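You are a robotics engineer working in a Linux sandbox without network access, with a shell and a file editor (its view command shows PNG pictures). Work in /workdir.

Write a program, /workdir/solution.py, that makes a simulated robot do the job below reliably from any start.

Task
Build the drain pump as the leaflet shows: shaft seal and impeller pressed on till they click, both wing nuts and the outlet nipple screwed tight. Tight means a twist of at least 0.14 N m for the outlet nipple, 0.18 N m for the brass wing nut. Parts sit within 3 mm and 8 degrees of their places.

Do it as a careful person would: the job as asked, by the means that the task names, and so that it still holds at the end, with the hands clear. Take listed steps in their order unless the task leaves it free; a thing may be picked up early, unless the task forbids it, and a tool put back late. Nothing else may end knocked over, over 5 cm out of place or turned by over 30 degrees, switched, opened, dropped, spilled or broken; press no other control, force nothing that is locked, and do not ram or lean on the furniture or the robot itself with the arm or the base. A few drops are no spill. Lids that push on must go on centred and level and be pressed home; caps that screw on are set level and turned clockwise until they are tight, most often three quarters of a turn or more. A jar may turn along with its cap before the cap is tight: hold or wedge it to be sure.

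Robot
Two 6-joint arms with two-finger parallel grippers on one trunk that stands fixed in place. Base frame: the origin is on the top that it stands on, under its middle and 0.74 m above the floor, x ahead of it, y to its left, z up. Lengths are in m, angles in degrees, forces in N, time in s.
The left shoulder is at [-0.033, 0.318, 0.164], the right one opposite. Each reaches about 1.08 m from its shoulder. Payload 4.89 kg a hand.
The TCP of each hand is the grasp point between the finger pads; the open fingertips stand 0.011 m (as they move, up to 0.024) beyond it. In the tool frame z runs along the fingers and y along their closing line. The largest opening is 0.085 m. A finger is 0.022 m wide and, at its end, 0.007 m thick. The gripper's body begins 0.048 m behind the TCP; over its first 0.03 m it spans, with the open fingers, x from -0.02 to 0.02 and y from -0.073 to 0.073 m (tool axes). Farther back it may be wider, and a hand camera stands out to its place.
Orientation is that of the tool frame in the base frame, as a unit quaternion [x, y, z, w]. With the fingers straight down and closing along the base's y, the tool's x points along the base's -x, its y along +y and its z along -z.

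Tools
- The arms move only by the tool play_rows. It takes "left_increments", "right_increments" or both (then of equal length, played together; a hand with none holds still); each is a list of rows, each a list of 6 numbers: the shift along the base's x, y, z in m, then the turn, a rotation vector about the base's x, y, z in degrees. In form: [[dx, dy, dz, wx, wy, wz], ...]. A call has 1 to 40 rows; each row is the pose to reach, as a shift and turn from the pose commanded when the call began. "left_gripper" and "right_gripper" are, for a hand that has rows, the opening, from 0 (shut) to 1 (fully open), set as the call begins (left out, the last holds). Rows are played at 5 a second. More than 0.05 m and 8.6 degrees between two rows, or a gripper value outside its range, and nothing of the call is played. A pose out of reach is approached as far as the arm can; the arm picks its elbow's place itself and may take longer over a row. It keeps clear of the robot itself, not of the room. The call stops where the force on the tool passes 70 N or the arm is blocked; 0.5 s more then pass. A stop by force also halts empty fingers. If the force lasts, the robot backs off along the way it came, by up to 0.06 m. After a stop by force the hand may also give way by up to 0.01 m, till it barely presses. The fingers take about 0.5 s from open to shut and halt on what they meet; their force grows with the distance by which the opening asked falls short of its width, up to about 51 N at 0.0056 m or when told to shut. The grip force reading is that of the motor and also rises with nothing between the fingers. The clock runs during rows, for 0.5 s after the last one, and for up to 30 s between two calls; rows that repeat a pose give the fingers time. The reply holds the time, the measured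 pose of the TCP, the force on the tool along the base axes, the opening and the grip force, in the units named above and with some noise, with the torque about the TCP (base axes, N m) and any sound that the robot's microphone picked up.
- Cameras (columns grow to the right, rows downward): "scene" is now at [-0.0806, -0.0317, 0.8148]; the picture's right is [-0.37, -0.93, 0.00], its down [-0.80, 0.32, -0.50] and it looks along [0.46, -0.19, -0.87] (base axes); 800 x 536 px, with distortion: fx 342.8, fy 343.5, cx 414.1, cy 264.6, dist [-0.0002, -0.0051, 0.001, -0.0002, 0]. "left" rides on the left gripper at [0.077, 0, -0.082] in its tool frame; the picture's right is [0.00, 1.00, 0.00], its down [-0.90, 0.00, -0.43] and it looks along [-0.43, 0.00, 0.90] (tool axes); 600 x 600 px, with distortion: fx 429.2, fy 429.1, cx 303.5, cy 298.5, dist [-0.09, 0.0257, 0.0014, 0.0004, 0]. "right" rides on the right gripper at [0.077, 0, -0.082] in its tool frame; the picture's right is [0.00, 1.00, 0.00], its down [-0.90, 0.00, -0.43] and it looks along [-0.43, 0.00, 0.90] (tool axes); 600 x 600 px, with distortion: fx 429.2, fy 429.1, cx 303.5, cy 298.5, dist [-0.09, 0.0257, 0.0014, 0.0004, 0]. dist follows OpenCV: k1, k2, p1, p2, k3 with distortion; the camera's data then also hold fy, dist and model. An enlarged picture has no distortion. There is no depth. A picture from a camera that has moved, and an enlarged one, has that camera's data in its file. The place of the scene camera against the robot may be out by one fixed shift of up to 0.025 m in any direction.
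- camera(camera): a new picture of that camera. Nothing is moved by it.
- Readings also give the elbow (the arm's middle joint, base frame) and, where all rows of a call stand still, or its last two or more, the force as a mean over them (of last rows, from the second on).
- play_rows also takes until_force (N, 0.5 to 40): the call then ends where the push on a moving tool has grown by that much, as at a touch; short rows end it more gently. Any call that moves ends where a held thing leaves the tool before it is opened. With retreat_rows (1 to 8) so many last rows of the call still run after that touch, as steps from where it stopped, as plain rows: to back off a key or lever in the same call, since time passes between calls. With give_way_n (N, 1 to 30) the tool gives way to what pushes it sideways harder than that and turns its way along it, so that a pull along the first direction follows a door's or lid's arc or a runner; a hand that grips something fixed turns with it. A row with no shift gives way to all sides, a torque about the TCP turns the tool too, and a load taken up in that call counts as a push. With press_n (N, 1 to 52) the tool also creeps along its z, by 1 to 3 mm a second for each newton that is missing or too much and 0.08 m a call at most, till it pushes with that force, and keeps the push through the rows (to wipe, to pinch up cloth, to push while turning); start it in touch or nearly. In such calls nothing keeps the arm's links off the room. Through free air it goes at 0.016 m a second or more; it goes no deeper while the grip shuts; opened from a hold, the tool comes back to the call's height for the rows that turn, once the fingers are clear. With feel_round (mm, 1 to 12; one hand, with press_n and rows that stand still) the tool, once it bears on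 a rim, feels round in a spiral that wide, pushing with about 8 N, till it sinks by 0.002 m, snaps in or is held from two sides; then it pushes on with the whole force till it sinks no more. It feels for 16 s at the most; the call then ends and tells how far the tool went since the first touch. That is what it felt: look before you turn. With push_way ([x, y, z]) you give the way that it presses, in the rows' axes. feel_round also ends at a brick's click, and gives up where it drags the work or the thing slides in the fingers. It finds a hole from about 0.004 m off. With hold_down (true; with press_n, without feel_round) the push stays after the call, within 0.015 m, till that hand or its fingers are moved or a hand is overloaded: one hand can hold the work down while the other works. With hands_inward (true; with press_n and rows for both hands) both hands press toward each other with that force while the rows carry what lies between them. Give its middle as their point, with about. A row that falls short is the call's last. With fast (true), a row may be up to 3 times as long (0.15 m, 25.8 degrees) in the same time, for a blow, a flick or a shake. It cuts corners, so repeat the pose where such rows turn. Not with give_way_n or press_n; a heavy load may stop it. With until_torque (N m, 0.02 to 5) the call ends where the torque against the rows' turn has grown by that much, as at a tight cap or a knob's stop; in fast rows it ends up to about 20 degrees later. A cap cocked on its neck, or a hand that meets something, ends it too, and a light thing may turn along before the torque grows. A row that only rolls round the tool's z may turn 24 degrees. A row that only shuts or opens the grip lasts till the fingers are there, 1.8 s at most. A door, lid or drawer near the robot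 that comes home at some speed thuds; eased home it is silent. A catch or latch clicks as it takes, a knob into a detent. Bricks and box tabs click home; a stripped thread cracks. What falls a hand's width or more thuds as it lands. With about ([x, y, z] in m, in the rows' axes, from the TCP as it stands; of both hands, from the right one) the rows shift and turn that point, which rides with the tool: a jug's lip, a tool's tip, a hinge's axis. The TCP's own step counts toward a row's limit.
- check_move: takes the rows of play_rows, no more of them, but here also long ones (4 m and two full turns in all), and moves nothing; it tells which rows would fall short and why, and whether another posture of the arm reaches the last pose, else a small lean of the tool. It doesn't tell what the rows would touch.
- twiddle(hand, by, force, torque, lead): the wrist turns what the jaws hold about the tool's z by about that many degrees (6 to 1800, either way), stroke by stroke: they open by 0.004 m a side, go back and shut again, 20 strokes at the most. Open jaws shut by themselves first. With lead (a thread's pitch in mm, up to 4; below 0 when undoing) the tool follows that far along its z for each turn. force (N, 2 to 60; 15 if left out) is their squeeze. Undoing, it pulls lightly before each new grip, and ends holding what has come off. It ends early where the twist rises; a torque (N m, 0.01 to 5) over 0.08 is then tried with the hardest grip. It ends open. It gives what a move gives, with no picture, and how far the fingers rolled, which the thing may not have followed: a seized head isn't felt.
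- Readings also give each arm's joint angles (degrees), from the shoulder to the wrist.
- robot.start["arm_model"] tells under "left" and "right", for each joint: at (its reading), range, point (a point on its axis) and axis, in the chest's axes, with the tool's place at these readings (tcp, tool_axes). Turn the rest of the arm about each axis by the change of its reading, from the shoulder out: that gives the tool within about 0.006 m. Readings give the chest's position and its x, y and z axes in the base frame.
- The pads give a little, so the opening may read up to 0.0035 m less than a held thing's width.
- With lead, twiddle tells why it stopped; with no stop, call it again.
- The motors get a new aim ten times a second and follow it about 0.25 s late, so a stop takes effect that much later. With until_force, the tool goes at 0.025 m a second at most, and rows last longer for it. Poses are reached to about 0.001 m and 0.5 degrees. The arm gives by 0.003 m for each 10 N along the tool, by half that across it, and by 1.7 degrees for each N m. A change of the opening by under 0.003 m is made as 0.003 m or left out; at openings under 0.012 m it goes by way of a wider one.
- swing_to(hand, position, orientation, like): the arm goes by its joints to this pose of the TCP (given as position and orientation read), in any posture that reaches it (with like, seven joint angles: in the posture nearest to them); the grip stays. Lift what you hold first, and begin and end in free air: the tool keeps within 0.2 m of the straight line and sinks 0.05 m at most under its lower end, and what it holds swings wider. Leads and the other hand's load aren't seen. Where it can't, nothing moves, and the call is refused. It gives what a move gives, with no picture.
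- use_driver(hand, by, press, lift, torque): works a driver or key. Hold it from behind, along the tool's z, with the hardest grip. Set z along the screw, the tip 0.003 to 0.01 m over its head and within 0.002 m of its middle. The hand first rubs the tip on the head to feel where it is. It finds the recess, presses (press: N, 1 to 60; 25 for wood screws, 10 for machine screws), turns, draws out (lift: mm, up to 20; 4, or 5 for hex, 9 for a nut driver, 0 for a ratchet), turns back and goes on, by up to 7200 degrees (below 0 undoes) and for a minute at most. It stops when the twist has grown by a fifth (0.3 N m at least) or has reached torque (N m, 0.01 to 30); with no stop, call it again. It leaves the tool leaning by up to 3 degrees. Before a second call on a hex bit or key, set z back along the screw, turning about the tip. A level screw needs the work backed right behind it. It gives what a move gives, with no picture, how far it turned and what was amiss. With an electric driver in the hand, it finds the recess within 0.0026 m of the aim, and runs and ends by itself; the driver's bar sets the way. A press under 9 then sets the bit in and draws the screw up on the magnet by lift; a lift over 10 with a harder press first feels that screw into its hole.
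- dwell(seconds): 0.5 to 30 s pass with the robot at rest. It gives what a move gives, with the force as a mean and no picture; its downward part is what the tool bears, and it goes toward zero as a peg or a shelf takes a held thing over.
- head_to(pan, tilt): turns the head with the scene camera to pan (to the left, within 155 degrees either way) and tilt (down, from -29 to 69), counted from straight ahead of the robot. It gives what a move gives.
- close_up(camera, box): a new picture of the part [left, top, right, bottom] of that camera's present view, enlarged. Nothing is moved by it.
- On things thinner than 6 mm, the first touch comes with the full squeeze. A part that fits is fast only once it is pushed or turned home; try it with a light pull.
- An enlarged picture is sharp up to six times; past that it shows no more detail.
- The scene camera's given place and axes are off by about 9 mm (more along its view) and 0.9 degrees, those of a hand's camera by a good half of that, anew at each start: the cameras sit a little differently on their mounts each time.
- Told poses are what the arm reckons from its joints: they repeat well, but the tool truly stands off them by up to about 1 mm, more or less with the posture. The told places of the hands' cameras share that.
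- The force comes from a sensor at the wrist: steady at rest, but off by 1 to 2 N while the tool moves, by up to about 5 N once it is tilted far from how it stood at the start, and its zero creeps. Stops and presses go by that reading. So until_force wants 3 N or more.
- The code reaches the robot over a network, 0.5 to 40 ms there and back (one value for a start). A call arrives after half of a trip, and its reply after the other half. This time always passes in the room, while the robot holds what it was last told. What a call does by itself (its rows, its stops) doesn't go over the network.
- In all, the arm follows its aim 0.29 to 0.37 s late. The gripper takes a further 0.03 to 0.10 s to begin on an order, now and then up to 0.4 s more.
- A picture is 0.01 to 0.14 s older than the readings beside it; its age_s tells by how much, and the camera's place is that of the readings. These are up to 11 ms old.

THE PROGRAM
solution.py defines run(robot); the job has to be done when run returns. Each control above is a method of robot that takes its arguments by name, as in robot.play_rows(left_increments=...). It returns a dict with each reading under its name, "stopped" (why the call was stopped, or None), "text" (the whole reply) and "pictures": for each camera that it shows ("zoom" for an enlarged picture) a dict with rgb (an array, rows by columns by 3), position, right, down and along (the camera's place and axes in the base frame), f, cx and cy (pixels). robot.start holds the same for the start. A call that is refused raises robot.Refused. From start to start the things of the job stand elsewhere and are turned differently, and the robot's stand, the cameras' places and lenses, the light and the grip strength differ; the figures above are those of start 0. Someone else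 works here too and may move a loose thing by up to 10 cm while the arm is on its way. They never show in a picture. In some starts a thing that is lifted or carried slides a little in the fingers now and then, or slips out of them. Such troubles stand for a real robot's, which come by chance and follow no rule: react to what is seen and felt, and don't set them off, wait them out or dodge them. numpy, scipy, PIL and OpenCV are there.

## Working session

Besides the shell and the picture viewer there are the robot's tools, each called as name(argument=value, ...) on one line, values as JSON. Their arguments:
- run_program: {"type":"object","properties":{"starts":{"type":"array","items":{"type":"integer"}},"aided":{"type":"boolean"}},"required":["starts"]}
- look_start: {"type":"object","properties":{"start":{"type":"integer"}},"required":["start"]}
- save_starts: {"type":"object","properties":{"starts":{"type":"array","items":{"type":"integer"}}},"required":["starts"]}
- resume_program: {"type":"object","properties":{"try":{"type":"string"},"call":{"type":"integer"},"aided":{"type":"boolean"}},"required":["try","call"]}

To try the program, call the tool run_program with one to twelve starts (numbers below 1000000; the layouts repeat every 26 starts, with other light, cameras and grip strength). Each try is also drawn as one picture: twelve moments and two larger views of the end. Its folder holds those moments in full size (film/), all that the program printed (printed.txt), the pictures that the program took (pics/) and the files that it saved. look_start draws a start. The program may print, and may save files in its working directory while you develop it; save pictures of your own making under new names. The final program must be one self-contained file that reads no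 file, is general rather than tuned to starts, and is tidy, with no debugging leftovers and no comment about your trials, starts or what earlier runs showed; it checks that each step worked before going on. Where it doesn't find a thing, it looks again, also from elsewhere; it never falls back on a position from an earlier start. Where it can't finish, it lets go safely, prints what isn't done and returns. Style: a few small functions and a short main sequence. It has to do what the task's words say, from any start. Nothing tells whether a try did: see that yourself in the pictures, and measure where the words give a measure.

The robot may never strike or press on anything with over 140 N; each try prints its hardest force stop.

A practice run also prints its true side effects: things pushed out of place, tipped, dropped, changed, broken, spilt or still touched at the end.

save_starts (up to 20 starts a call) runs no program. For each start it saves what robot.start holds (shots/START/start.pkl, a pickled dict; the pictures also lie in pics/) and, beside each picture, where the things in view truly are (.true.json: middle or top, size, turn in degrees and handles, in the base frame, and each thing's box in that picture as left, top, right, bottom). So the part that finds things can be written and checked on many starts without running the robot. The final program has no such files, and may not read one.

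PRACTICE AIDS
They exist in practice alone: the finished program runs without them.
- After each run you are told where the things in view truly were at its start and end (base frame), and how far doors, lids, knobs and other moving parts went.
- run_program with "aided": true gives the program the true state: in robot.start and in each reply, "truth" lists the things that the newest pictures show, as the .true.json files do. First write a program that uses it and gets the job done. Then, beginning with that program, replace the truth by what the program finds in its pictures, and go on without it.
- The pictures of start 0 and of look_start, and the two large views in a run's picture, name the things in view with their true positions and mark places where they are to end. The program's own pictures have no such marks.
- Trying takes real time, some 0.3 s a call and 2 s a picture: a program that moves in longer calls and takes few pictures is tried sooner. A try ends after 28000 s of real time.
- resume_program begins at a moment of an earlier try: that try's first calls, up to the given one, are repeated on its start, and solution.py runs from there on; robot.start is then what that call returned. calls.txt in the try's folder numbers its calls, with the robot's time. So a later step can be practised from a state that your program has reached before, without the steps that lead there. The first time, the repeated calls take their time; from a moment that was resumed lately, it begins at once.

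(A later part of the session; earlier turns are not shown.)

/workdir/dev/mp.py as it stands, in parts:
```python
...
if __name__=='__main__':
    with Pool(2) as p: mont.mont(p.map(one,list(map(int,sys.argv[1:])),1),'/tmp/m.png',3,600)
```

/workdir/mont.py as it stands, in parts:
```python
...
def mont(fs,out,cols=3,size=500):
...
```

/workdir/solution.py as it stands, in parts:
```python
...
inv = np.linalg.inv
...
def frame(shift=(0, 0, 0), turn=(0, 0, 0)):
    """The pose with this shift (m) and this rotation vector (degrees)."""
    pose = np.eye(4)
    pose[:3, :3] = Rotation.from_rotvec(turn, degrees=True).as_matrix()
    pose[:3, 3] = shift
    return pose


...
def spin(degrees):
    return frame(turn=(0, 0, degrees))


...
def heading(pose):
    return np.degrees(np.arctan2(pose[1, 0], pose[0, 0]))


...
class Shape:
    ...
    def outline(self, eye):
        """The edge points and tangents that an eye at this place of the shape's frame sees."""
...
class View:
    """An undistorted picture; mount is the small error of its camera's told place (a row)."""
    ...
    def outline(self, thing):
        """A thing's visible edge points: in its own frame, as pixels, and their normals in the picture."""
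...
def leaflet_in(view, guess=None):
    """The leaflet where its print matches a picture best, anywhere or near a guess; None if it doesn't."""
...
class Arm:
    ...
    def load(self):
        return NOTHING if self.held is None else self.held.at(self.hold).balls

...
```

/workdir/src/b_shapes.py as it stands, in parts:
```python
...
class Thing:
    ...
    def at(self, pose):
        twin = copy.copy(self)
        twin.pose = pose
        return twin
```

```bash
cd /workdir && sed -n 1,75p src/b_shapes.py; sed -n 136,235p src/b_shapes.py; sed -n 170,200p src/c_see.py; sed -n 100,185p src/g_find.py
```

```text
# ---------------------------------------------------------------- shapes of the things

def post(r, z0, z1, x=0, y=0):
    return x, y, 0, 0, r, z0, z1


def block(x0, x1, y0, y1, z0, z1):
    return (x0 + x1) / 2, (y0 + y1) / 2, (x1 - x0) / 2, (y1 - y0) / 2, 0, z0, z1


def rim(r, z, x=0, y=0, arc=(0, 360)):
    """Points on a level circle, each with its tangent."""
    count = int(np.clip(2 * r, 16, 48) * (arc[1] - arc[0]) / 360)
    a = np.radians(np.linspace(*arc, count, endpoint=False))
    return np.c_[x + r * np.cos(a), y + r * np.sin(a), z + 0 * a, -np.sin(a), np.cos(a), 0 * a]


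def line(*corners):
    """Points on a chain of straight edges, each with its tangent."""
    parts = []
    for a, b in zip(np.array(corners[:-1], float), np.array(corners[1:], float)):
        points = np.linspace(a, b, int(np.clip(norm(b - a) / 2, 3, 14)) + 2)[1:-1]
        parts.append(np.c_[points, 0 * points + (b - a) / norm(b - a)])
    return np.vstack(parts)


def rectangle(x0, x1, y0, y1, z):
    return line((x0, y0, z), (x1, y0, z), (x1, y1, z), (x0, y1, z), (x0, y0, z))


def on_panel(x, up):
    """A point of the leaflet's slanted sheet."""
    return x, 0.47 * up - 95, 0.89 * up


def hidden(solids, points, eye):
    """Which points have one of the upright solids between them and the eye."""
    x, y, half_x, half_y, r, z0, z1 = solids.T
    way, skin = ((eye - points) / norm(eye - points, axis=1, keepdims=True) + 1e-9)[:, None], 0.4 * MM
    offset = points[:, None] - np.c_[x, y, (z0 + z1) / 2]
    half = np.c_[half_x + r, half_y + r, (z1 - z0) / 2] - skin
    ends = np.stack([(-half - offset) / way, (half - offset) / way])
    near, far = np.maximum(ends.min(0).max(2), 0), ends.max(0).min(2)
    way, offset = way[..., :2], offset[..., :2]
    middle = -dot(offset, way) / dot(way, way)
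    chord = np.sqrt(np.maximum(middle ** 2 - (dot(offset, offset) - (r - skin) ** 2) / dot(way, way), 0))
    chord[:, r == 0] = np.inf
    return (np.minimum(far, middle + chord) > np.maximum(near, middle - chord)).any(1)


class Shape:
    """Edges, round walls and solids of a thing, or its radius as a ball, in mm from the middle of its foot."""

    def __init__(self, edges=(), walls=(), solids=(), ball=0):
        self.ball = ball * MM
        self.edges = np.vstack([np.zeros((0, 6)), *edges]) * [MM, MM, MM, 1, 1, 1]
        self.walls = np.reshape(walls, (-1, 7)) * MM
        self.solids = np.reshape(solids, (-1, 7)) * MM

    @property
    def radius(self):
        return norm(self.edges[:, :2], axis=1).max()

    @property
    def height(self):
        return self.solids[:, 6].max()

    def plus(self, other, place):
        """This shape with another one that stands on it, unturned, at a place."""
        x, y, z = place
        both = Shape()
        both.edges = np.vstack([self.edges, other.edges + (x, y, z, 0, 0, 0)])
        both.walls = np.vstack([self.walls, other.walls + (x, y, 0, 0, 0, z, z)])
FINISHED = Shape(solids=[post(15.1, 0, 129), post(9.3, 0, 143, y=OUTLET)]
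                 + [post(15.5, 0, 121, s * STUD) for s in SIDES]).plus(MOTOR, (0, 0, 0))
BOARD = Shape([rectangle(-110, 30, -40, 40, 9), rim(7.5, 17), rim(4, 17)], [],
              [block(-110, 30, -40, 40, 0, 9), post(7.5, 9, 17)]
              + [block(x, x + 6, -34, 34, 9, 19) for x in (-85, -61)])
LEAFLET = Shape(
    [line(on_panel(-x, b), on_panel(x, b)) for x, b in ((210, 0), (203, 94), (203, 182), (203, 268), (210, 297))]
    + [line(on_panel(x, a), on_panel(x, b))
       for x, a, b in ((-210, 0, 297), (-101, 94, 268), (0, 7, 268), (101, 94, 268), (210, 0, 297))],
    [], [block(-210, 210, on_panel(0, b + 33)[1] - 1, 47 if b else 97, 0.89 * b, 0.89 * (b + 33))
         for b in range(0, 297, 33)])
PRINT = np.array([[mark == '.' for mark in row] for row in reversed("""
............................
###########.................
............#......#........
......#.....##.....#........
.......................#....
..###....##.....##.....##...
.####..####...........###...
..###...#####.####..........
........#####...#..#........
.....##............##.....#.
..##............#......#....
..##.....##.....##.....##...
..###....##.....##.....##...
..###....##......###...##...
.................###........
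.....##...........#####.....
.....####.........#####.....
.....####.........#####.....
....#####.........#####.....
....######........#####.....""".split())], np.float32)


class Kind(NamedTuple):
    """period: the turn that leaves it as it was (0: round). circles: radius and height (mm) of edges round its axis.
    skin: such a circle on it, where the logarithms of red over green and green over blue lie within tint.
    grain: the pixel (mm) of the search for it. needs: the least score of a match. floor: its usual height."""
    name: str
    shape: Shape
    period: int
    circles: tuple
    skin: tuple
    tint: tuple
    grain: float
    needs: float
    floor: float = 0.0
    count: int = 1


GREY, PURE_BRASS = (-0.25, 0.25, -0.25, 0.25), (-0.05, 0.45, 0.47, 1.8)
KINDS = {kind.name: kind for kind in (
    Kind('leaflet', LEAFLET, 360, (), (), GREY, 6, 0),
    Kind('board', BOARD, 360, ((7.5, 17), (4, 17)), (20, 9), (0.05, 0.5, 0.1, 0.8), 1.5, 0.52),
    Kind('motor', MOTOR, 360, ((11.4, 74), (23.7, 74), (33.2, 63)), (18, 74), GREY, 2, 0.44),
    Kind('housing', HOUSING, 360, ((10.9, 57), (15.1, 57), (29.4, 31)), (24, 31), GREY, 2, 0.5),
    Kind('impeller', IMPELLER, 60, ((21.2, 2),), (14, 5), (-1.5, -0.15, -1.5, -0.15), 2, 0.45),
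    Kind('ring', RING, 0, ((24.3, 2.5), (29.3, 2.5)), (26.8, 4), (0.4, 2, -0.3, 0.5), 2, 0.45, floor=0.019),
    Kind('nipple', NIPPLE, 0, ((5.9, 40), (16.8, 10)), (13, 14), GREY, 1.5, 0.5),
    Kind('ball', BALL, 0, ((8, 8),), (3, 8), (0.3, 1.5, 0.4, 2.5), 2, 0.62),
    Kind('nut', NUT, 180, ((3.5, 10), (7.5, 8)), (7, 8), (-0.05, 0.45, 0.2, 1.8), 1.5, 0.45, count=2),
    Kind('seal', SEAL, 0, ((4.5, 12), (7.6, 12), (10.3, 9)), (7, 12), GREY, 1.2, 0.52))}


class Thing:
    """A thing at a pose that may be off by doubt (m); score tells how well it matched a picture."""

    def __init__(self, kind, pose, doubt=0.0, score=0.0):
        self.kind, self.name, self.shape = kind, kind.name, kind.shape
        self.pose, self.doubt, self.score = pose, doubt, score

    @property
    def middle(self):
        return carry(self.pose, UP * self.shape.edges[:, 2].mean())

    @property
    def balls(self):
        """Points on its edges, as balls without size."""
        return np.pad(carry(self.pose, self.shape.edges[::4, :3]), ((0, 0), (0, 1)))

    @property
    def bottom(self):
        """The lowest point of its foot or edges."""
        points = carry(self.pose, np.vstack([np.zeros(3), self.shape.edges[:, :3]]))
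        return points[points[:, 2].argmin()]

    @property
    def tipped(self):
        return lean(self.pose) > 45

    def at(self, pose):
        twin = copy.copy(self)
        twin.pose = pose
        return twin
        kernel = weight / weight.sum() * np.exp(2j * np.angle(offset))
        score += cv2.filter2D(field.real, -1, kernel.real) + cv2.filter2D(field.imag, -1, kernel.imag)
    return score / len(kind.circles)


def print_map(view, light, pose, ground):
    """How well the leaflet's print matches the picture, for each place on a grid in the axes of a pose."""
    match = power = 0
    for row, pattern in enumerate(PRINT - PRINT.mean()):
        pixels = view.project(carry(pose, ground + np.array(on_panel(7, 15 * row + 7)) * MM))
        seen = cv2.remap(light, pixels.astype(np.float32), None, cv2.INTER_LINEAR)
        match += cv2.filter2D(seen, -1, pattern[None])
        power += cv2.filter2D(seen ** 2, -1, 1 + 0 * pattern[None])
    return match / np.sqrt(PRINT.size * PRINT.var() * (power + 0.3 * PRINT.size))


def leaflet_in(view, guess=None):
    """The leaflet where its print matches a picture best, anywhere or near a guess; None if it doesn't."""
    start, reach, turns = (guess.pose, 6, range(-8, 9, 2)) if guess else (frame(), 45, range(0, 360, 5))
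    grain = 0.015 * view.f / norm(start[:3, 3] + 0.13 * UP - view.camera[:3, 3])
    light = view.tones.min(2)
    light = np.clip(cv2.GaussianBlur(light, (0, 0), 0.3 * grain) - cv2.GaussianBlur(light, (0, 0), 2 * grain), -2, 2)
    ground = np.dstack(np.meshgrid(np.arange(-reach - 14, reach + 15), np.arange(-reach, reach + 1), [0])) * 0.015
    scores = np.array([print_map(view, light, start @ spin(turn), ground)[:, 14:-14] for turn in turns])
    turn, *place = np.unravel_index(scores.argmax(), scores.shape)
    pose = start @ spin(turns[turn]) @ frame(ground[:, 14:][tuple(place)])
    leaflet = Thing(KINDS['leaflet'], pose, score=scores.max())
    found = leaflet.score > 0.22 and fit([view], leaflet, (10, 8, 6, 4, 4), (0.02, 0.02, 0, 0, 0, 5)) > 0.3
    return leaflet if found else None


        found = thing.score > 0.5 and tinted(view, thing) and locate([view], thing, 0.002)
        if found and not screwed and not mistaken(bench, thing):
            thing.doubt = HAND_DOUBT
            return enter(bench, thing)


def look_with_hand(bench, arm):
    """Searches what a hand's camera shows."""
    view = bench.look(arm)
    for known in bench.named('leaflet'):
        leaflet = known.doubt > HAND_DOUBT and len(view.outline(known)[0]) > 60 and leaflet_in(view, known)
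        if leaflet:
            known.pose, known.doubt = leaflet.pose, HAND_DOUBT
        view.screens.append(Thing(known.kind, known.pose))
    notice(bench, view, HAND_DOUBT)
    for name in sorted(bench.lost - {'motor'}):
        if len(bench.named(name)) < bench.loose[name]:
            look_closer(bench, arm, KINDS[name])


def viewpoint(bench, arm, thing, distance, avoid=()):
    """A plan to point a hand's camera at a thing, from another side than the poses in avoid."""
    yaws = [yaw for yaw in range(0, 360, 15)
            if all(norm(difference(pose, spin(yaw) @ DOWN)[3:]) > 65 for pose in avoid)]
    tilts, aim = (0, 15, -15, 30, -28), frame(-CAMERA - SIGHT * distance)
    poses = [frame(thing.middle) @ spin(yaw) @ DOWN @ frame(turn=(0, -tilt, 0)) @ aim for yaw in yaws for tilt in tilts]
    options, costs = [[backed(pose), pose] for pose in poses], np.tile(np.abs(tilts), len(yaws)) / 30
    sight = np.pad(CAMERA + np.arange(0.05, distance - 0.06, 0.02)[:, None] * SIGHT, ((0, 0), (0, 1)))
    width = arm.width if arm.held else OPEN
    return yaws and choose(bench, arm, options, costs, width, np.vstack([sight, arm.load]), [thing])


def go(bench, plan, pose, width=None):
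    make_way(bench, plan)
    travel(bench, plan.arm, pose, None if plan.arm.held else width)


def look_from(bench, thing, distances):
    """Points the hand camera that gets there best at a thing's supposed place; gives its arm, or None."""
    for distance in distances:
        plans = list(filter(None, (viewpoint(bench, arm, thing, distance) for arm in (bench.builder, bench.helper))))
        if plans:
            plan = min(plans, key=lambda plan: plan.cost + (plan.arm is bench.helper))
            with contextlib.suppress(Trouble):
                go(bench, plan, plan.poses[-1], OPEN)
            return plan.arm
    return None


def visit(bench, thing):
    arm = look_from(bench, thing, (0.42, 0.33, 0.5))
    if arm:
        look_with_hand(bench, arm)


def survey(bench, names, looks=30):
    """Looks about, first near the bench's hint, till the parts named are found and have been seen from a hand."""
    for _ in range(looks):
        vague = [thing for thing in bench.things if thing.doubt > HAND_DOUBT]
        vague.sort(key=lambda thing: thing.name not in ('motor', 'leaflet'))
        if vague and bench.named('motor'):
            visit(bench, vague[0])
            if vague[0].doubt > HAND_DOUBT and vague[0].name == 'leaflet':
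                vague[0].doubt = HAND_DOUBT
            elif vague[0].doubt > HAND_DOUBT:
                bench.things.remove(vague[0])
        elif any(len(bench.named(name)) < bench.loose[name] for name in names):
            open_ground = bench.worth_searching(GROUND) & (cdist(GROUND[:, :2], FEET).min(1) > 0.09)
            spot = GROUND[np.where(open_ground, bench.glances + norm(GROUND - bench.hint, axis=1), np.inf).argmin()]
            visit(bench, Thing(KINDS['ball'], frame(spot)))
            bench.glances += 0.5 * (norm(GROUND - spot, axis=1) < 0.07)
        else:
            return


def lose(bench, thing):
    """Forgets where a thing was; the next search begins there."""
    if thing in bench.things:
        bench.things.remove(thing)
    bench.lost.add(thing.name)
    bench.glances[:], bench.hint = 0, thing.pose[:3, 3] * (1, 1, 0)
```

```bash
cd /workdir && sed -n 76,136p src/b_shapes.py; sed -n 255,330p src/f_plan.py; cat src/y.py; cat src/x_dbg.py | head -60
```

```text
        both.solids = np.vstack([self.solids, other.solids + (x, y, 0, 0, 0, z, z)])
        return both

    def outline(self, eye):
        """The edge points and tangents that an eye at this place of the shape's frame sees."""
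        if self.ball:
            axes = np.linalg.svd([eye - self.ball * UP])[2][[1, 2, 0]]
            return (self.edges[:, :3] - self.ball * UP) @ axes + self.ball * UP, self.edges[:, 3:] @ axes
        edges = [self.edges]
        for x, y, _, _, r, z0, z1 in self.walls:
            bearing = np.arctan2(eye[1] - y, eye[0] - x)
            spread = np.arccos(min(r / np.hypot(eye[0] - x, eye[1] - y), 1))
            edges += [(x + r * np.cos(a), y + r * np.sin(a), z, 0, 0, 1)
                      for a in (bearing - spread, bearing + spread) for z in np.linspace(z0, z1, 10)[1:-1]]
        edges = np.vstack(edges)
        edges = edges[~hidden(self.solids, edges[:, :3], eye)]
        return edges[:, :3], edges[:, 3:]


SIDES = (-1, 1)
STUD, OUTLET = 52.4, -56.5
MOTOR = Shape(
    [rim(2.1, 93.7), rim(23.7, 74.2), rim(11.4, 74.2), rim(23.7, 65.4), rectangle(-70, 70, -55, 55, 6),
     line((32, -22, 49.4), (32, 45, 49.4), (-32, 45, 49.4), (-32, -22, 49.4))]
    + [rim(33.2, z, arc=arc) for z in (59.6, 65.4) for arc in ((20, 160), (200, 340))]
    + [rim(2, 111, s * STUD) for s in SIDES]
    + [rim(11, 65.4, s * STUD, arc=(90 - 90 * s - 90, 90 - 90 * s + 90)) for s in SIDES]
    + [line((s * 32, t * 11, 65.4), (s * STUD, t * 11, 65.4)) for s in SIDES for t in SIDES]
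    + [line((s * 21.1, -24, 55.5), (s * 21.1, -52.4, 55.5), (s * 24.2, -52.4, 55.5), (s * 24.2, -24, 55.5))
       for s in SIDES],
    [post(2.95, 75, 93), post(2.9, 66, 99, -STUD), post(2.9, 66, 99, STUD)],
    [block(-70, 70, -55, 55, 0, 6), block(-32, 32, -22, 45, 6, 49.4), block(-24.2, 24.2, -52.4, -22, 6, 55.5),
     post(25, 49, 60), post(33.2, 59.6, 65.4), block(-62, 62, -11, 11, 59.6, 65.4), post(23.7, 65.4, 74.2),
     post(2.9, 74, 93.7), post(2.9, 65, 111, -STUD), post(2.9, 65, 111, STUD)])
SEAL = Shape([rim(10, 0.6), rim(10, 11.7), rim(7.42, 12.4), rim(4.85, 12.4), rim(3.38, 12)],
             [post(10, 0, 12)], [post(10, 0, 12)])
IMPELLER = Shape(
    [rim(21.2, 0), rim(21.2, 2.7), rim(6.55, 13.15)]
    + [line(*carry(spin(a), np.array([(7, s * 1.2, 12.9), (20.9, s * 1.2, 12.9)])))
       for a in range(0, 360, 60) for s in SIDES],
    [], [post(21.2, 0, 2.7), post(6.55, 0, 13.15)])
RING = Shape([rim(r, z)[::2] for r in (24.2, 29.15) for z in (0.8, 4.4)], [],
             [post(2.5, 0, 4.4, x, y) for x, y in rim(26.7, 0)[::2, :2]])
HOUSING = Shape(
    [rim(29.4, 0), rim(29.4, 31.2), rim(15.1, 57.5), rim(10.85, 57.5),
     rim(12.5, 42, y=OUTLET), rim(9.05, 42, y=OUTLET), rim(16.2, 31.2, y=OUTLET)]
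    + [rim(r, z, s * STUD) for r, z in ((8.15, 0), (8.15, 31.2), (3.3, 31.2)) for s in SIDES],
    [post(29.4, 2, 31), post(14.5, 32, 50), post(12.5, 4, 28, y=OUTLET)] + [post(8.15, 2, 31, s * STUD) for s in SIDES],
    [post(29.4, 0, 31.2), post(14.5, 31, 57.5), post(12.5, 0, 42, y=OUTLET), post(16.2, 29, 31.2, y=OUTLET),
     block(-46, 46, -1, 1, 0, 27.6), block(-10, 10, -47, -23, 2, 22)] + [post(8.15, 0, 31.2, s * STUD) for s in SIDES])
WING = (5.9, 10), (10.1, 18.1), (14.4, 18.1), (16, 12.3), (11.3, 3.5)
NUT = Shape(
    [rim(7.35, 0), rim(3.47, 10), rim(7.35, 10, arc=(20, 160)), rim(7.35, 10, arc=(200, 340))]
    + [line(*((s * x, t * 1.5, z) for x, z in WING)) for s in SIDES for t in SIDES],
    [post(7.35, 0, 10)],
    [post(7.35, 0, 10), block(-11.5, 11.5, -1.5, 1.5, 2.2, 10)]
    + [block(x, x + 6.5, -1.5, 1.5, 7, 17) for x in (-15.5, 9)])
BALL = Shape([rim(8, 8)], [], [post(8, 0, 16)], ball=8)
NIPPLE = Shape([rim(16.9, 0), rim(16.8, 13.8), rim(8.19, 39.9), rim(5.94, 39.9)],
               [post(17, 0, 13.8), post(9.3, 17, 35)], [post(16.8, 0, 13.8), post(8.5, 13, 39.5)])
FINISHED = Shape(solids=[post(15.1, 0, 129), post(9.3, 0, 143, y=OUTLET)]

class Plan(NamedTuple):
    cost: float
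    arm: Arm
    poses: np.ndarray
    wait: np.ndarray
    grip: tuple = None


def choose(bench, arm, options, costs=0, width=OPEN, load=NOTHING, spare=()):
    """The cheapest option (a row of tool poses) that an arm can take, with the other arm's waiting place; or None."""
    options, other = np.array(options), bench.other(arm)
    joints = joints_for(arm.hand, options).reshape(len(options), -1, 6)
    costs = costs + (abs(joints[:, 0] - arm.joints) / (200, 200, 200, 400, 400, 400)).max(1) + 0 * joints.sum((1, 2))
    costs += MISS_COST * sum(alike(pose, options[:, -1], 0.1, 20) for pose in arm.missed)
    low, high = turn_range(bench, arm)
    costs[((joints[..., 0] < low) | (joints[..., 0] > high)).any(1)] = np.nan
    order, places = np.argsort(costs)[:np.isfinite(costs).sum()], None
    for batch in (order[k:k + 36] for k in range(0, len(order), 36)):
        balls = body(arm.hand, joints[batch].reshape(-1, 6), width, load)
        room = leeway(bench, balls, spare).reshape(len(batch), -1).min(1)
        if room.max() < 0:
            continue
        batch, balls, room = batch[room >= 0], balls.reshape(len(batch), -1, 4)[room >= 0], room[room >= 0]
        places, plans = places or waiting_places(bench, other), []
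        for cost, wait in places:
            there = body(other.hand, wait, other.width, other.load)[0]
            inner, outer = (ball_gaps(balls, part).min(1) for part in np.split(there, [FIRST_UPPER + 4]))
            tight = (np.interp([room, inner - ROOMY], (-0.015, 0, 0.015, 0.06), (2.7, 1.2, 0.3, 0)).sum(0)
                     + 8 * np.maximum(0.18 - outer, 0))
            totals = np.where(np.minimum(inner, outer) > bench.margin, costs[batch] + cost + tight, np.inf)
            index = batch[totals.argmin()]
            in_the_way = ball_gaps(sweep(arm, joints[index, 0]), there).min() < TIGHT
            plans.append(Plan(totals.min() + 0.8 * in_the_way, arm, options[index], wait))
        best = min(plans, key=lambda plan: plan.cost)
        if np.isfinite(best.cost):
            return best
    return None


def wait_at(bench, arm, joints):
    if abs(joints - arm.joints).max() > 1:
        travel(bench, arm, links(arm.hand, joints)[-1][0])


def make_way(bench, plan):
    """Sends the other arm to the plan's waiting place; if it cannot get by, the plan's own arm steps aside first."""
    arm, other = plan.arm, bench.other(plan.arm)
    try:
        wait_at(bench, other, plan.wait)
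    except Trouble:
        passing = sweep(other, plan.wait).reshape(-1, 4)
        _, aside = min(waiting_places(bench, arm),
                       key=lambda place: place[0] - 100 * min(ball_gaps(body(arm.hand, place[1]), passing).min(), 0.06))
        wait_at(bench, arm, aside)
        wait_at(bench, other, plan.wait)


def wake(arm):
    """Lifts a hand over everything, and unfolds an arm that stands bent over backward."""
    if arm.lift(0.39 - arm.pose[2, 3]):
        raise Trouble(f'the {arm.hand} hand could not rise')
    if not abs(joints_for(arm.hand, arm.pose)[0] - arm.joints).max() < 5:
        joints = posture(arm.joints[0], arm.joints[5], 0.25, 0.42)
        pose = links(arm.hand, joints)[-1][0]
        arm.reply = arm.robot.swing_to(hand=arm.hand, position=pose[:3, 3].tolist(),
                                       orientation=Rotation.from_matrix(pose[:3, :3]).as_quat().tolist(),
                                       like=np.insert(joints, 2, 0).tolist())

import os,sys
RESUME=None
VERBOSE=True
LAST=99
def _wrap(name,show):
    f=globals()[name]
    def g(*a,**k):
        o=f(*a,**k); s=show(o,*a,**k)
        if s: print(s)
        return o
    globals()[name]=g
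_S={'n':0}
def _shot(view,*things,tag=''):
    _S['n']+=1; n='o%03d_%s'%(_S['n'],tag); overlay(view,*things,name=n)
    pickle.dump(([dict({k:x for k,x in v.__dict__.items() if k not in('rgb','tones','fields','screens')},screens=[_flat(t,{}) for t in v.screens]) for v in _S['fit'][0]],_flat(things[0],{})),open(n+'.pkl','wb')); return n
_look=Bench.look
def look(self,*a):
    v=_look(self,*a); v.call=self.robot.n-_S.get('base',0); _S['view']=v; return v
Bench.look=look
_fit=fit
def fit(views,thing,*a,**k):
    o=_fit(views,thing,*a,**k); _S['share']=o; _S['fit']=(views,thing.at(thing.pose)); return o
def _last(tag):
    v,t=_S['fit']; return '%s share %.2f %s'%(P(t.pose),_S['share'],_shot(v[0] if tag=='pump' else v[-1],t,tag=tag))
def _accepted(o,thing,twin,needs=0):
    v=_S['fit'][0]; _S['fit']=(v,twin); _S['share']=twin.score
    return '   track %s %s %s'%(thing.name,o,_last('pump' if len(v)==2 and thing.name=='motor' else thing.name))
_wrap('accept',_accepted)
_wrap('measure_hold',lambda o,b,arm:'   holds %s %s %s hold %s'%(arm.held.name,o,_last('held'),P(inv(arm.hold)@DOWN)))
def _red(o,b):
    _S['fit']=([_S['view']],Thing(KINDS['ring'],on_pump(b,RING_SEAT))); _S['share']=o; return '   red '+_last('red')
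_wrap('red_on_seat',_red)
_wrap('align',lambda o,views,thing:'   align %s %d views %s mount %s'%(thing.name,len(views),_last('cal'),np.round(views[0].mount*[1e3,1e3,1e3,1,1,1],2)))
def _tumbled(o,view,kind,point):
    _S['fit']=([view],o); _S['share']=o.score; return '   tumbled %s at %s %s'%(kind.name,np.round(point*1000),_last('tum'))
_wrap('tumbled',_tumbled)
_wrap('resting_places',lambda o,b,v,kind:'   lumps %s call %d: %s'%(kind.name,v.call,np.round(np.array(o)*1000).astype(int).tolist()[:10]))
_play=Arm.play
def play(self,rows,width=None,**o):
    p0=self.pose
    try: r=_play(self,rows,width,**o)
    except Trouble as e:
        say(self,'SLIP')
        if e.__cause__:
            print('   REFUSED',e.__cause__,np.round(np.asarray(rows),3).tolist()[:4]); f=sys._getframe(); d={'rows':np.asarray(rows),'p0':p0}
            while f:
                if f.f_code.co_name in('travel','follow'): d.update({f.f_code.co_name+k:v for k,v in f.f_locals.items() if isinstance(v,np.ndarray)})
                f=f.f_back
            pickle.dump(d,open('refused%03d.pkl'%self.robot.n,'wb'))
        raise
    st=[f.name for f in traceback.extract_stack()[:-1] if f.name not in('shift','line','lift','play','g','<lambda>','<genexpr>')]
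    if r or st[-1] not in ('grip','upward_force','follow','go_straight') or self.held and not self.holding: say(self,self.hand[0]+':'+st[-1][:9])
    if st[-1]=='follow' and (r or not alike(self.pose,displaced(p0,np.asarray(rows)[-1]),0.01,5)):
        print('   HELD UP',self.hand,'#%d'%self.robot.n,'goal',P(displaced(p0,np.asarray(rows)[-1])),'at',P(self.pose),self.joints,len(rows),self.reply['text'][:330].replace('\n',' '))
        pickle.dump((self.hand,p0,np.asarray(rows),{k:v for k,v in self.reply.items() if k!='pictures'}),open('held%03d.pkl'%self.robot.n,'wb'))
    return r
Arm.play=play
_attempt=attempt
_wrap('enter',lambda o,b,t:'   seen %s %s doubt %.3f score %.2f'%(t.name,P(t.pose),t.doubt,t.score) if t.name=='motor' or t.doubt<.02 and _S.get('k',0)>1 else None)
_expect=Arm.expect
def expect(self,goal):
    try: _expect(self,goal)
    except Trouble: print('   MISS',P(goal),self.joints,self.reply['text'][:420]); raise
Arm.expect=expect
def _state(bench):
    d=dict(bench.__dict__); d.pop('robot'); d['builder'],d['helper']=({k:v for k,v in a.__dict__.items() if k!='robot'} for a in (bench.builder,bench.helper))
    for a in ('builder','helper'): d[a]['reply']={k:v for k,v in d[a]['reply'].items() if k!='pictures'}
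    return d
class _Pk(pickle.Pickler):
    def persistent_id(s,o): return o.__name__ if isinstance(o,type) and o in (Thing,Shape,Kind) else None
    def reducer_override(s,o): return NotImplemented
def _flat(o,memo):
    if id(o) in memo: return memo[id(o)]
    if isinstance(o,Kind): return ('@Kind',[_flat(x,memo) for x in o])
    if isinstance(o,(Thing,Shape)):
        memo[id(o)]=r=['@'+type(o).__name__,{}]; r[1].update({k:_flat(v,memo) for k,v in o.__dict__.items()}); return r
    if isinstance(o,dict): return {k:_flat(v,memo) for k,v in o.items()}
    if isinstance(o,list): return [_flat(v,memo) for v in o]
    return o
def _unflat(o,memo):
    if id(o) in memo: return memo[id(o)]
    if isinstance(o,tuple) and len(o)==2 and isinstance(o[0],str) and o[0]=='@Kind':
        v=[_unflat(x,memo) for x in o[1]]; k=KINDS[v[0]]
        if len(v[1].edges)==len(k.shape.edges) and len(v[1].solids)==len(k.shape.solids): return k
        return k._replace(shape=v[1],circles=v[3],skin=v[4],tint=GREY if tuple(v[5])==GREY else v[5])
    if isinstance(o,list) and o and isinstance(o[0],str) and o[0][:1]=='@':
        memo[id(o)]=r=object.__new__({'@Thing':Thing,'@Shape':Shape}[o[0]]); r.__dict__.update({k:_unflat(v,memo) for k,v in o[1].items()}); return r
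    if isinstance(o,dict): return {k:_unflat(v,memo) for k,v in o.items()}
    if isinstance(o,list): return [_unflat(v,memo) for v in o]
    return o
def attempt(bench,step,*d):
    k=_S['k']=_S.get('k',-1)+1
    if RESUME and k<RESUME[1] or k>LAST: return
    if RESUME and k==RESUME[1]:
        import glob
        s=_unflat(pickle.load(open(glob.glob('/workdir/runs/%s*/state%02d.pkl'%RESUME)[0],'rb')),{}); bench.robot.n=s.pop('n')
        for a in ('builder','helper'): getattr(bench,a).__dict__.update(s.pop(a))
        bench.__dict__.update(s); bench.lost|=s.get('dropped',set())
        for t in bench.things:
            if t is not bench.pump: t.kind=KINDS[t.name]; t.shape=t.kind.shape
    else:
        if k: bench.builder.play(np.zeros((1,6)))
        pickle.dump(_flat(dict(_state(bench),n=bench.robot.n),{}),open('state%02d.pkl'%k,'wb'))
    print('STEP %d %s call %d t=%.0f cpu=%.0f'%(k,STEPS[k][0],bench.robot.n,bench.robot.t,time.process_time()))
    def w(bench,*d):
        try: return step(bench,*d)
        except Trouble as e:
            _S.setdefault('troubles',[]).append('%d:%s'%(k,e)); print('TROUBLE',e,[f.name for f in traceback.extract_tb(e.__traceback__)][1:]); raise
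    _attempt(bench,w,*d)
    if k==1: inventory(bench)
_run=run
def run(robot):
    robot=Spy(robot); out=sys.stdout; sys.stdout=open('log.txt','w',buffering=1)
    try: _run(robot)
    except Exception: _S.setdefault('troubles',[]).append('CRASH '+traceback.format_exc()[-700:]); traceback.print_exc(file=sys.stdout)
    sys.stdout=out
    print(*[l.strip()[:200] for l in open('log.txt') if l.startswith('Gave')],'END t=%.0f pics=%d cpu=%.0f'%(robot.t,robot.pics,time.process_time()),_S.get('troubles',''))

import pickle,time,traceback
def overlay(view,*things,name=None):
    im=np.clip((view.rgb/255.)**0.7*255,0,255).astype(np.uint8).copy()
    for t in things:
        for u in view.outline(t)[1]: cv2.circle(im,(int(u[0]*8),int(u[1]*8)),8,(255,0,255),-1,cv2.LINE_AA,3)
    if name: cv2.imwrite(name+'.jpg',im[...,::-1])
    return im
def P(pose): return '(%.1f %.1f %.1f | %.1f lean %.1f)'%(*(pose[:3,3]*1000),heading(pose),lean(pose) if lean(pose)<140 else 180-lean(pose))
class Spy:
    def __init__(s,r): s.r=r; s.start=r.start; s.Refused=r.Refused; s.truth=r.start.get('truth',[]); s.n=0; s.t=0; s.pics=0
    def __getattr__(s,k):
        def f(**a):
            o=getattr(s.r,k)(**a); s.n+=1; s.t=o.get('clock',s.t); s.pics+=k=='close_up'
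            if o.get('pictures') and 'truth' in o: s.truth=o['truth']
            return o
        return f
def say(arm,tag):
    r=arm.reply; s=r['text']; i=s.lower().find('heard')
    print('  %-9s #%d t=%.0f %s w=%.1f g=%.0f F=%s T=%s %s %s'%(tag,arm.robot.n,r['clock'],P(arm.pose),arm.width*1000,arm.reading('grip_force'),arm.reading('wrist_force'),arm.reading('ft_torque'),(r['stopped'] or '')[:100],s[i:i+60].split('\n')[0] if i>=0 else ''))
def inventory(bench):
    for t in bench.things: print('   inv',t.name,P(t.pose),'doubt %.3f score %.2f'%(t.doubt,t.score))
```

View /workdir/runs/069_start135/pics/048_zoom.png

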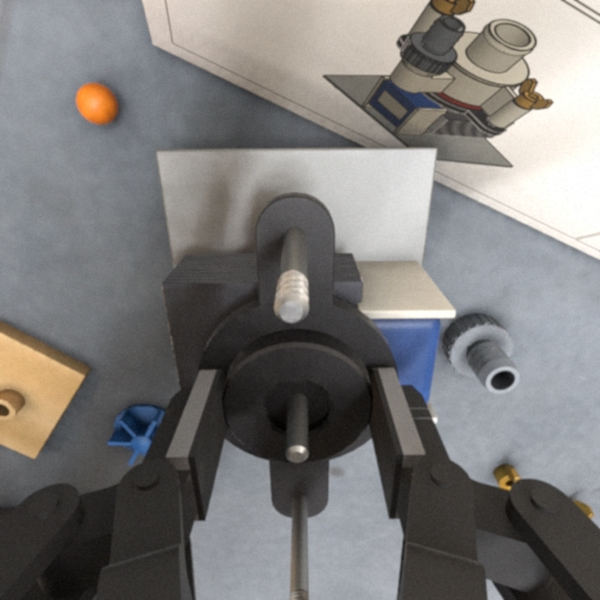

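```bash
cd /workdir && sed -n 1,60p src/c_see.py; sed -n 45,82p src/g_find.py; cat runs/069_start135/pics/018_zoom.json; ls dev
```

```text
# ---------------------------------------------------------------- measuring in pictures

def fingertips(width):
    """How far the fingertips stand beyond the TCP at this opening."""
    return min(np.sqrt(0.0571 ** 2 - (width / 2 - 0.005) ** 2) - 0.032, 0.024)


def shaded(balls, points, eye):
    """Which points have one of the balls between them and the eye."""
    rays, centres = points - eye, balls[:, :3] - eye
    lengths, onto = dot(rays, rays)[:, None], rays @ centres.T
    part = np.clip(onto / lengths, 0.1, 1)
    return (dot(centres, centres) - 2 * part * onto + part ** 2 * lengths < balls[:, 3] ** 2).any(1)


class View:
    """An undistorted picture; mount is the small error of its camera's told place (a row)."""

    def __init__(self, picture, mount, balls=np.zeros((0, 4)), tool=None, width=0.0):
        self.rgb, self.f = picture['rgb'], picture['f']
        self.centre = np.array([picture['cx'], picture['cy']])
        axes = np.transpose([picture['right'], picture['down'], picture['along']])
        self.told = frame(picture['position'], Rotation.from_matrix(axes).as_rotvec(degrees=True))
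        self.mount, self.balls, self.tool, self.width, self.screens = mount, balls, tool, width, []
        self.fields = {}
        self.tones = np.sqrt(cv2.GaussianBlur(self.rgb.astype(np.float32), (0, 0), 1.0) + 4)

    @property
    def camera(self):
        return self.told @ frame(self.mount[:3], self.mount[3:])

    def project(self, points):
        local = carry(inv(self.camera), points)
        return self.f * local[..., :2] / np.maximum(local[..., 2:], MM) + self.centre

    def shows(self, points):
        """Which points lie in the picture and not behind the robot or one of the screening things."""
        pixels, eye = self.project(points), self.camera[:3, 3]
        inside = ((pixels > 4) & (pixels < np.array(self.rgb.shape[1::-1]) - 5)).all(1)
        inside &= ~shaded(self.balls, points, eye)
        for thing in self.screens:
            inside &= ~hidden(thing.shape.solids, carry(inv(thing.pose), points), carry(inv(thing.pose), eye))
        if self.tool is None:
            return inside
        gap, tip = self.width / 2 / MM - 1, fingertips(self.width) / MM + 2
        fingers = [block(-x, x, *sorted((s * gap, s * (gap + thick))), -80, tip - back)
                   for x, thick, back in ((13, 11, 0), (15, 22, 22), (21, 45, 40)) for s in SIDES]
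        to_tool = inv(self.tool)
        return inside & ~hidden(np.array(fingers) * MM, carry(to_tool, points), (to_tool @ self.camera)[:3, 3])

    def colours(self, points):
        return cv2.remap(self.tones, self.project(points).astype(np.float32), None, cv2.INTER_LINEAR,
                         borderMode=cv2.BORDER_REPLICATE)

    def directions(self, blur):
        if blur not in self.fields:
            self.fields[blur] = directions(self.tones, blur)
        return self.fields[blur]
            kind = bench.pump.kind
        if not (kind.circles and bench.loose[kind.name]):
            continue
        for thing in sightings(view, kind, area, lambda thing: plausible(bench, view, thing)):
            if plausible(bench, view, thing):
                view.screens.append(thing.at(thing.pose))
                thing.doubt = doubt if norm(thing.pose[:3, 3] - eye) < 1.4 * eye[2] else max(doubt, HEAD_DOUBT / 2)
                enter(bench, thing)


def head_view(bench, box):
    balls = np.vstack([MAST, bench.builder.balls, bench.helper.balls])
    return View(bench.robot.close_up(camera='scene', box=box)['pictures']['zoom'], np.zeros(6), balls)


def look_with_head(bench):
    """Turns the head till it sees the leaflet, and searches the table in front of that."""
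    for tilt, pan in itertools.product((69, 55), (-20, 150, 60, -110)):
        bench.robot.head_to(pan=pan, tilt=tilt)
        leaflet = leaflet_in(head_view(bench, [0, 0, 800, 536]))
        if leaflet:
            break
    else:
        raise Trouble('found no leaflet')
    leaflet.doubt = HEAD_DOUBT
    bench.hint = carry(leaflet.pose, np.array([0, -0.3, 0]))
    enter(bench, leaflet)
    for x, y in itertools.product((110, 360), (70, 276)):
        view = head_view(bench, [x, y, x + 330, y + 260])
        view.screens = [Thing(leaflet.kind, leaflet.pose)]
        notice(bench, view, HEAD_DOUBT)


def resting_places(bench, view, kind):
    """Where a wide view shows lumps that are none of the known things; first those that are low and near the hint."""
    eye, half, places = view.camera[:3, 3], min(kind.shape.height / 2, kind.shape.radius), []
    large = bench.named('motor') + bench.named('board')
    known = [thing for thing in bench.things if thing not in large] + list(bench.screws.values())
{"position": [0.3926, -0.3372, 0.5246], "right": [-0.7064, 0.7078, 0.0016], "down": [0.6398, 0.6374, 0.4295], "along": [0.3029, 0.3044, -0.9031], "f": 398.8, "cx": 304.0, "cy": 299.7, "age_s": 0.029}an1.py
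an2.py
an3.py
data.py
det.py
dims.py
dims2.py
dims3.py
ed.py
ev.py
fake.py
feas.py
feas2.py
fit1.pkl
fit2.pkl
fk.sh
fks.sh
fl.sh
fz.py
h108.py
holds.py
kin.py
lf.py
lf2.py
lg.sh
mp.py
noway.py
plot.py
pp.py
probe.py
st.py
stage.py
sum.py
t.py
t1.py
t106.py
t114.py
t2.py
t3.py
t4.py
t5.py
t6.py
t7.py
t8.py
vis.py
why.py
```

```bash
cd /workdir && cat > dev/t135.py <<'E'
import json,glob,sys
exec(open('/workdir/solution.py').read())
from PIL import Image
def V(f):
    p=json.load(open(f[:-3]+'json')); p['rgb']=np.array(Image.open(f).convert('RGB')); return View(p,np.zeros(6))
T={123:(.519,-.159,-41),125:(.516,-.146,-41),129:(.478,-.103,-43),133:(.408,-.092,-42),135:(.517,-.182,-40),138:(.466,-.087,-43),141:(.323,.046,-51),142:(.5,-.123,-48),145:(.465,-.145,-43),147:(.467,-.111,-42),148:(.508,-.146,-35),140:(-.174,.079,85)}
for s,t in T.items():
    F=sorted(glob.glob('runs/069_start%d/pics/0[0-2]?_zoom.png'%s))
    true=frame((*t[:2],0))@spin(t[2])
    def err(l): d=inv(true)@l.pose; return '(%.0f %.0f %.1f)'%(d[0,3]*1e3,d[1,3]*1e3,heading(d))
    L=leaflet_in(V(F[0])); out=[err(L)]
    for f in F[5:12]:
        v=V(f); n=len(v.outline(L)[0]); l=n>60 and leaflet_in(v,L)
        out.append('%s:%d%s'%(f.split('/')[-1][:3],n,err(l) if l else ''))
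    print(s,*out)
E
python dev/t135.py
```

```text
123 (47 42 -2.0) 012:32 014:136(18 12 2.3) 017:10 024:0
125 (29 5 -0.1) 010:67(10 2 -3.2) 012:139(8 6 -0.4) 015:39 018:38 021:0 024:0
129 (33 18 -0.5) 011:39 012:140(1 2 -3.4) 015:20 018:20 021:18 025:0 028:0
133 (15 21 -1.5) 011:36 012:140(11 11 -1.6) 015:34 018:35 022:0 025:0 029:0
135 (20 -20 -2.3) 011:40 012:39 015:42 018:140(5 20 -2.3) 021:2 024:0 026:13
138 (10 22 -0.0) 011:110(7 7 0.6) 012:140(9 9 -0.2) 015:11 019:28 024:0 027:23
141 (16 9 -4.2) 011:0 012:18 016:2 020:140(-1 12 -1.3) 024:29 027:20
142 (26 -6 -0.5) 010:18 012:140(5 19 3.0) 015:26 018:55 023:26 026:0
145 (33 26 -1.4) 011:1 012:140(-1 -3 -2.7) 015:71 019:25 023:0 029:47
147 (37 16 -1.4) 011:44 012:137(5 14 0.3) 015:25 018:16 024:0 026:0
148 (37 39 -1.1) 011:99(15 21 -3.5) 012:118(5 -4 -0.6) 016:5 020:6 023:27 026:0 028:0
140 (-1 15 -0.5) 011:0 012:0 015:140(24 25 -1.0) 018:108(31 57 -0.1) 021:34 024:24 027:0
```

```bash
cd /workdir && sed -n 60,150p src/c_see.py; cat >> dev/t135.py <<'E'
E
cat > dev/t135b.py <<'E'
src=open('dev/t135.py').read(); exec(src[:src.index('for s,t')])
import sys; sys.path.insert(0,'.'); import mont
ims=[]
for s,n in ((135,18),(142,12),(129,12),(140,15)):
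    t=T[s]; true=frame((*t[:2],0))@spin(t[2]); F=sorted(glob.glob('runs/069_start%d/pics/0[0-2]?_zoom.png'%s))
    L=leaflet_in(V(F[0])); v=V('runs/069_start%d/pics/%03d_zoom.png'%(s,n)); l=leaflet_in(v,L); im=v.rgb.copy()
    for th,c in ((l,(255,0,255)),(l.at(true),(0,160,0))):
        for u in v.outline(th)[1]: cv2.circle(im,(int(u[0]*8),int(u[1]*8)),12,c,-1,cv2.LINE_AA,3)
    ims.append(im)
mont.mont(ims,'/tmp/m.png',2,600)
E
python dev/t135b.py
```

```text
        return self.fields[blur]

    def outline(self, thing):
        """A thing's visible edge points: in its own frame, as pixels, and their normals in the picture."""
        points, tangents = thing.shape.outline((inv(thing.pose) @ self.camera)[:3, 3])
        shown = self.shows(carry(thing.pose, points))
        points, tangents = points[shown], tangents[shown]
        pixels = self.project(carry(thing.pose, points))
        along = self.project(carry(thing.pose, points + 0.1 * MM * tangents)) - pixels
        return points, pixels, along[:, ::-1] * (1, -1) / (norm(along, axis=1, keepdims=True) + 1e-9)

    def edges_near(self, pixels, normals, reach):
        """For each pixel, how far along its normal the likeliest edge lies, and how strong that is."""
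        steps = np.linspace(-reach, reach, 41)
        step, profile = steps[1] - steps[0], 0
        for aside in (-2, 0, 2):
            at = (pixels + aside * normals[:, ::-1] * (1, -1))[:, None] + steps[:, None] * normals[:, None]
            profile += cv2.remap(self.tones, at.astype(np.float32), None, cv2.INTER_CUBIC,
                                 borderMode=cv2.BORDER_REPLICATE) / 3
        slope = norm(gaussian_filter1d(profile, max(0.7, 0.7 / step), axis=1, order=1, mode='nearest'), axis=2) / step
        peaks = (slope[:, 1:-1] >= slope[:, :-2]) & (slope[:, 1:-1] > slope[:, 2:])
        best = (peaks * np.sqrt(slope[:, 1:-1]) * np.exp(-(steps[1:-1] / reach) ** 2)).argmax(1)
        rows = np.arange(len(best))
        a, b, c = (slope[rows, best + k] for k in range(3))
        between = np.clip(0.5 * (a - c) / np.minimum(a - 2 * b + c, -1e-9), -1, 1)
        return steps[best + 1] + step * between, b * peaks[rows, best]


def edge_equations(view, thing, reach):
    """How far (m) the picture's edges lie from the model's, and how that changes with its pose and the mount."""
    points, pixels, normals = view.outline(thing)
    if len(points) < 8:
        return np.zeros(0), np.zeros((0, 12)), np.zeros(0), 1.0
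    camera, world = view.camera, carry(thing.pose, points)
    local = carry(inv(camera), world)
    pixel = local[:, 2].mean() / view.f
    offsets, strength = view.edges_near(pixels, normals, max(reach / pixel, 2.5))
    across = np.c_[normals, -dot(normals, local[:, :2]) / local[:, 2]] * (local[:, 2].mean() / local[:, 2:])
    in_base = across @ camera[:3, :3].T
    slopes = np.c_[in_base, np.radians(np.cross(world - thing.pose[:3, 3], in_base)),
                   -across, -np.radians(np.cross(local, across))]
    return offsets * pixel, slopes, np.clip(strength / 0.4, 0, 1) * (strength > 0.08), pixel


FIXED, STANDING, GRIPPED = (0,) * 6, (0.02, 0.02, 0, 0, 0, 20), (0.0015, 0.0007, 0.003, 2, 5, 4)
RAISED, LEANING = (0.02, 0.02, 0.02, 0, 0, 20), (0.02, 0.02, 0.02, 20, 20, 20)
FINE = (2, 1.5, 1, 0.7, 0.5, 0.4)


def fit(views, thing, reaches, freedom=STANDING, mount_freedom=FIXED, axes=np.eye(3)):
    """Moves a thing (and the views' mount) till its edges match the pictures; gives the share that do.

    freedom is how far it is likely to be off, in shifts and turns along the axes."""
    spread = block_diag(axes * freedom[:3], axes * freedom[3:], np.diag(mount_freedom))
    moved = np.zeros(12)
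    for reach in np.array(reaches) * MM:
        equations = [edge_equations(view, thing, reach) for view in views]
        gaps, slopes, weights = (np.concatenate(part) for part in list(zip(*equations))[:3])
        if len(gaps) == 0:
            return 0.0
        scale = max(reach / 3, 0.8 * max(e[3] for e in equations))
        slopes, step = slopes @ spread, np.zeros(12)
        for _ in range(10):
            trust = (weights / (1 + ((gaps - slopes @ step) / scale) ** 2)) ** 2 / (3 * scale) ** 2
            step = np.linalg.solve(slopes.T * trust @ slopes + np.eye(12), slopes.T * trust @ gaps - moved)
        moved += step
        thing.pose = displaced(thing.pose, (spread @ step)[:6])
        views[0].mount += (spread @ step)[6:]
        hits = weights * (abs(gaps - slopes @ step) < 1.5 * scale)
    by_view = np.split(hits, np.cumsum([len(e[0]) for e in equations]))
    return np.prod([part.mean() ** (len(part) / len(hits)) for part in by_view if len(part)])


def directions(tones, blur):
    """The edge direction at each pixel as a doubled angle, of length up to 1."""
    tones = cv2.GaussianBlur(tones, (0, 0), blur)
    slope = cv2.Sobel(tones, cv2.CV_32F, 1, 0) + 1j * cv2.Sobel(tones, cv2.CV_32F, 0, 1)
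    return (slope ** 2).sum(2) / ((abs(slope) ** 2).sum(2) + 4 / blur ** 2)


def slide(view, thing, reach, turns=(0,), grain=1.0):
    """Shifts a thing over the table, by up to reach, and turns it to where its outline fits the picture best.

    grain is the blur (mm) at which they are compared."""
    pixel = norm(thing.middle - view.camera[:3, 3]) / view.f
    blur = max(round(grain * MM / pixel), 1.5)
    field, start, best, step = view.directions(blur), thing.pose, 0.0, 1.25 * blur * pixel
    grid = np.arange(-int(reach / step), int(reach / step) + 1) * step
    shifts = np.array(list(itertools.product(grid, grid, [0])))
    moves = view.project(thing.middle + shifts) - view.project(thing.middle)
    for turn in turns:
```

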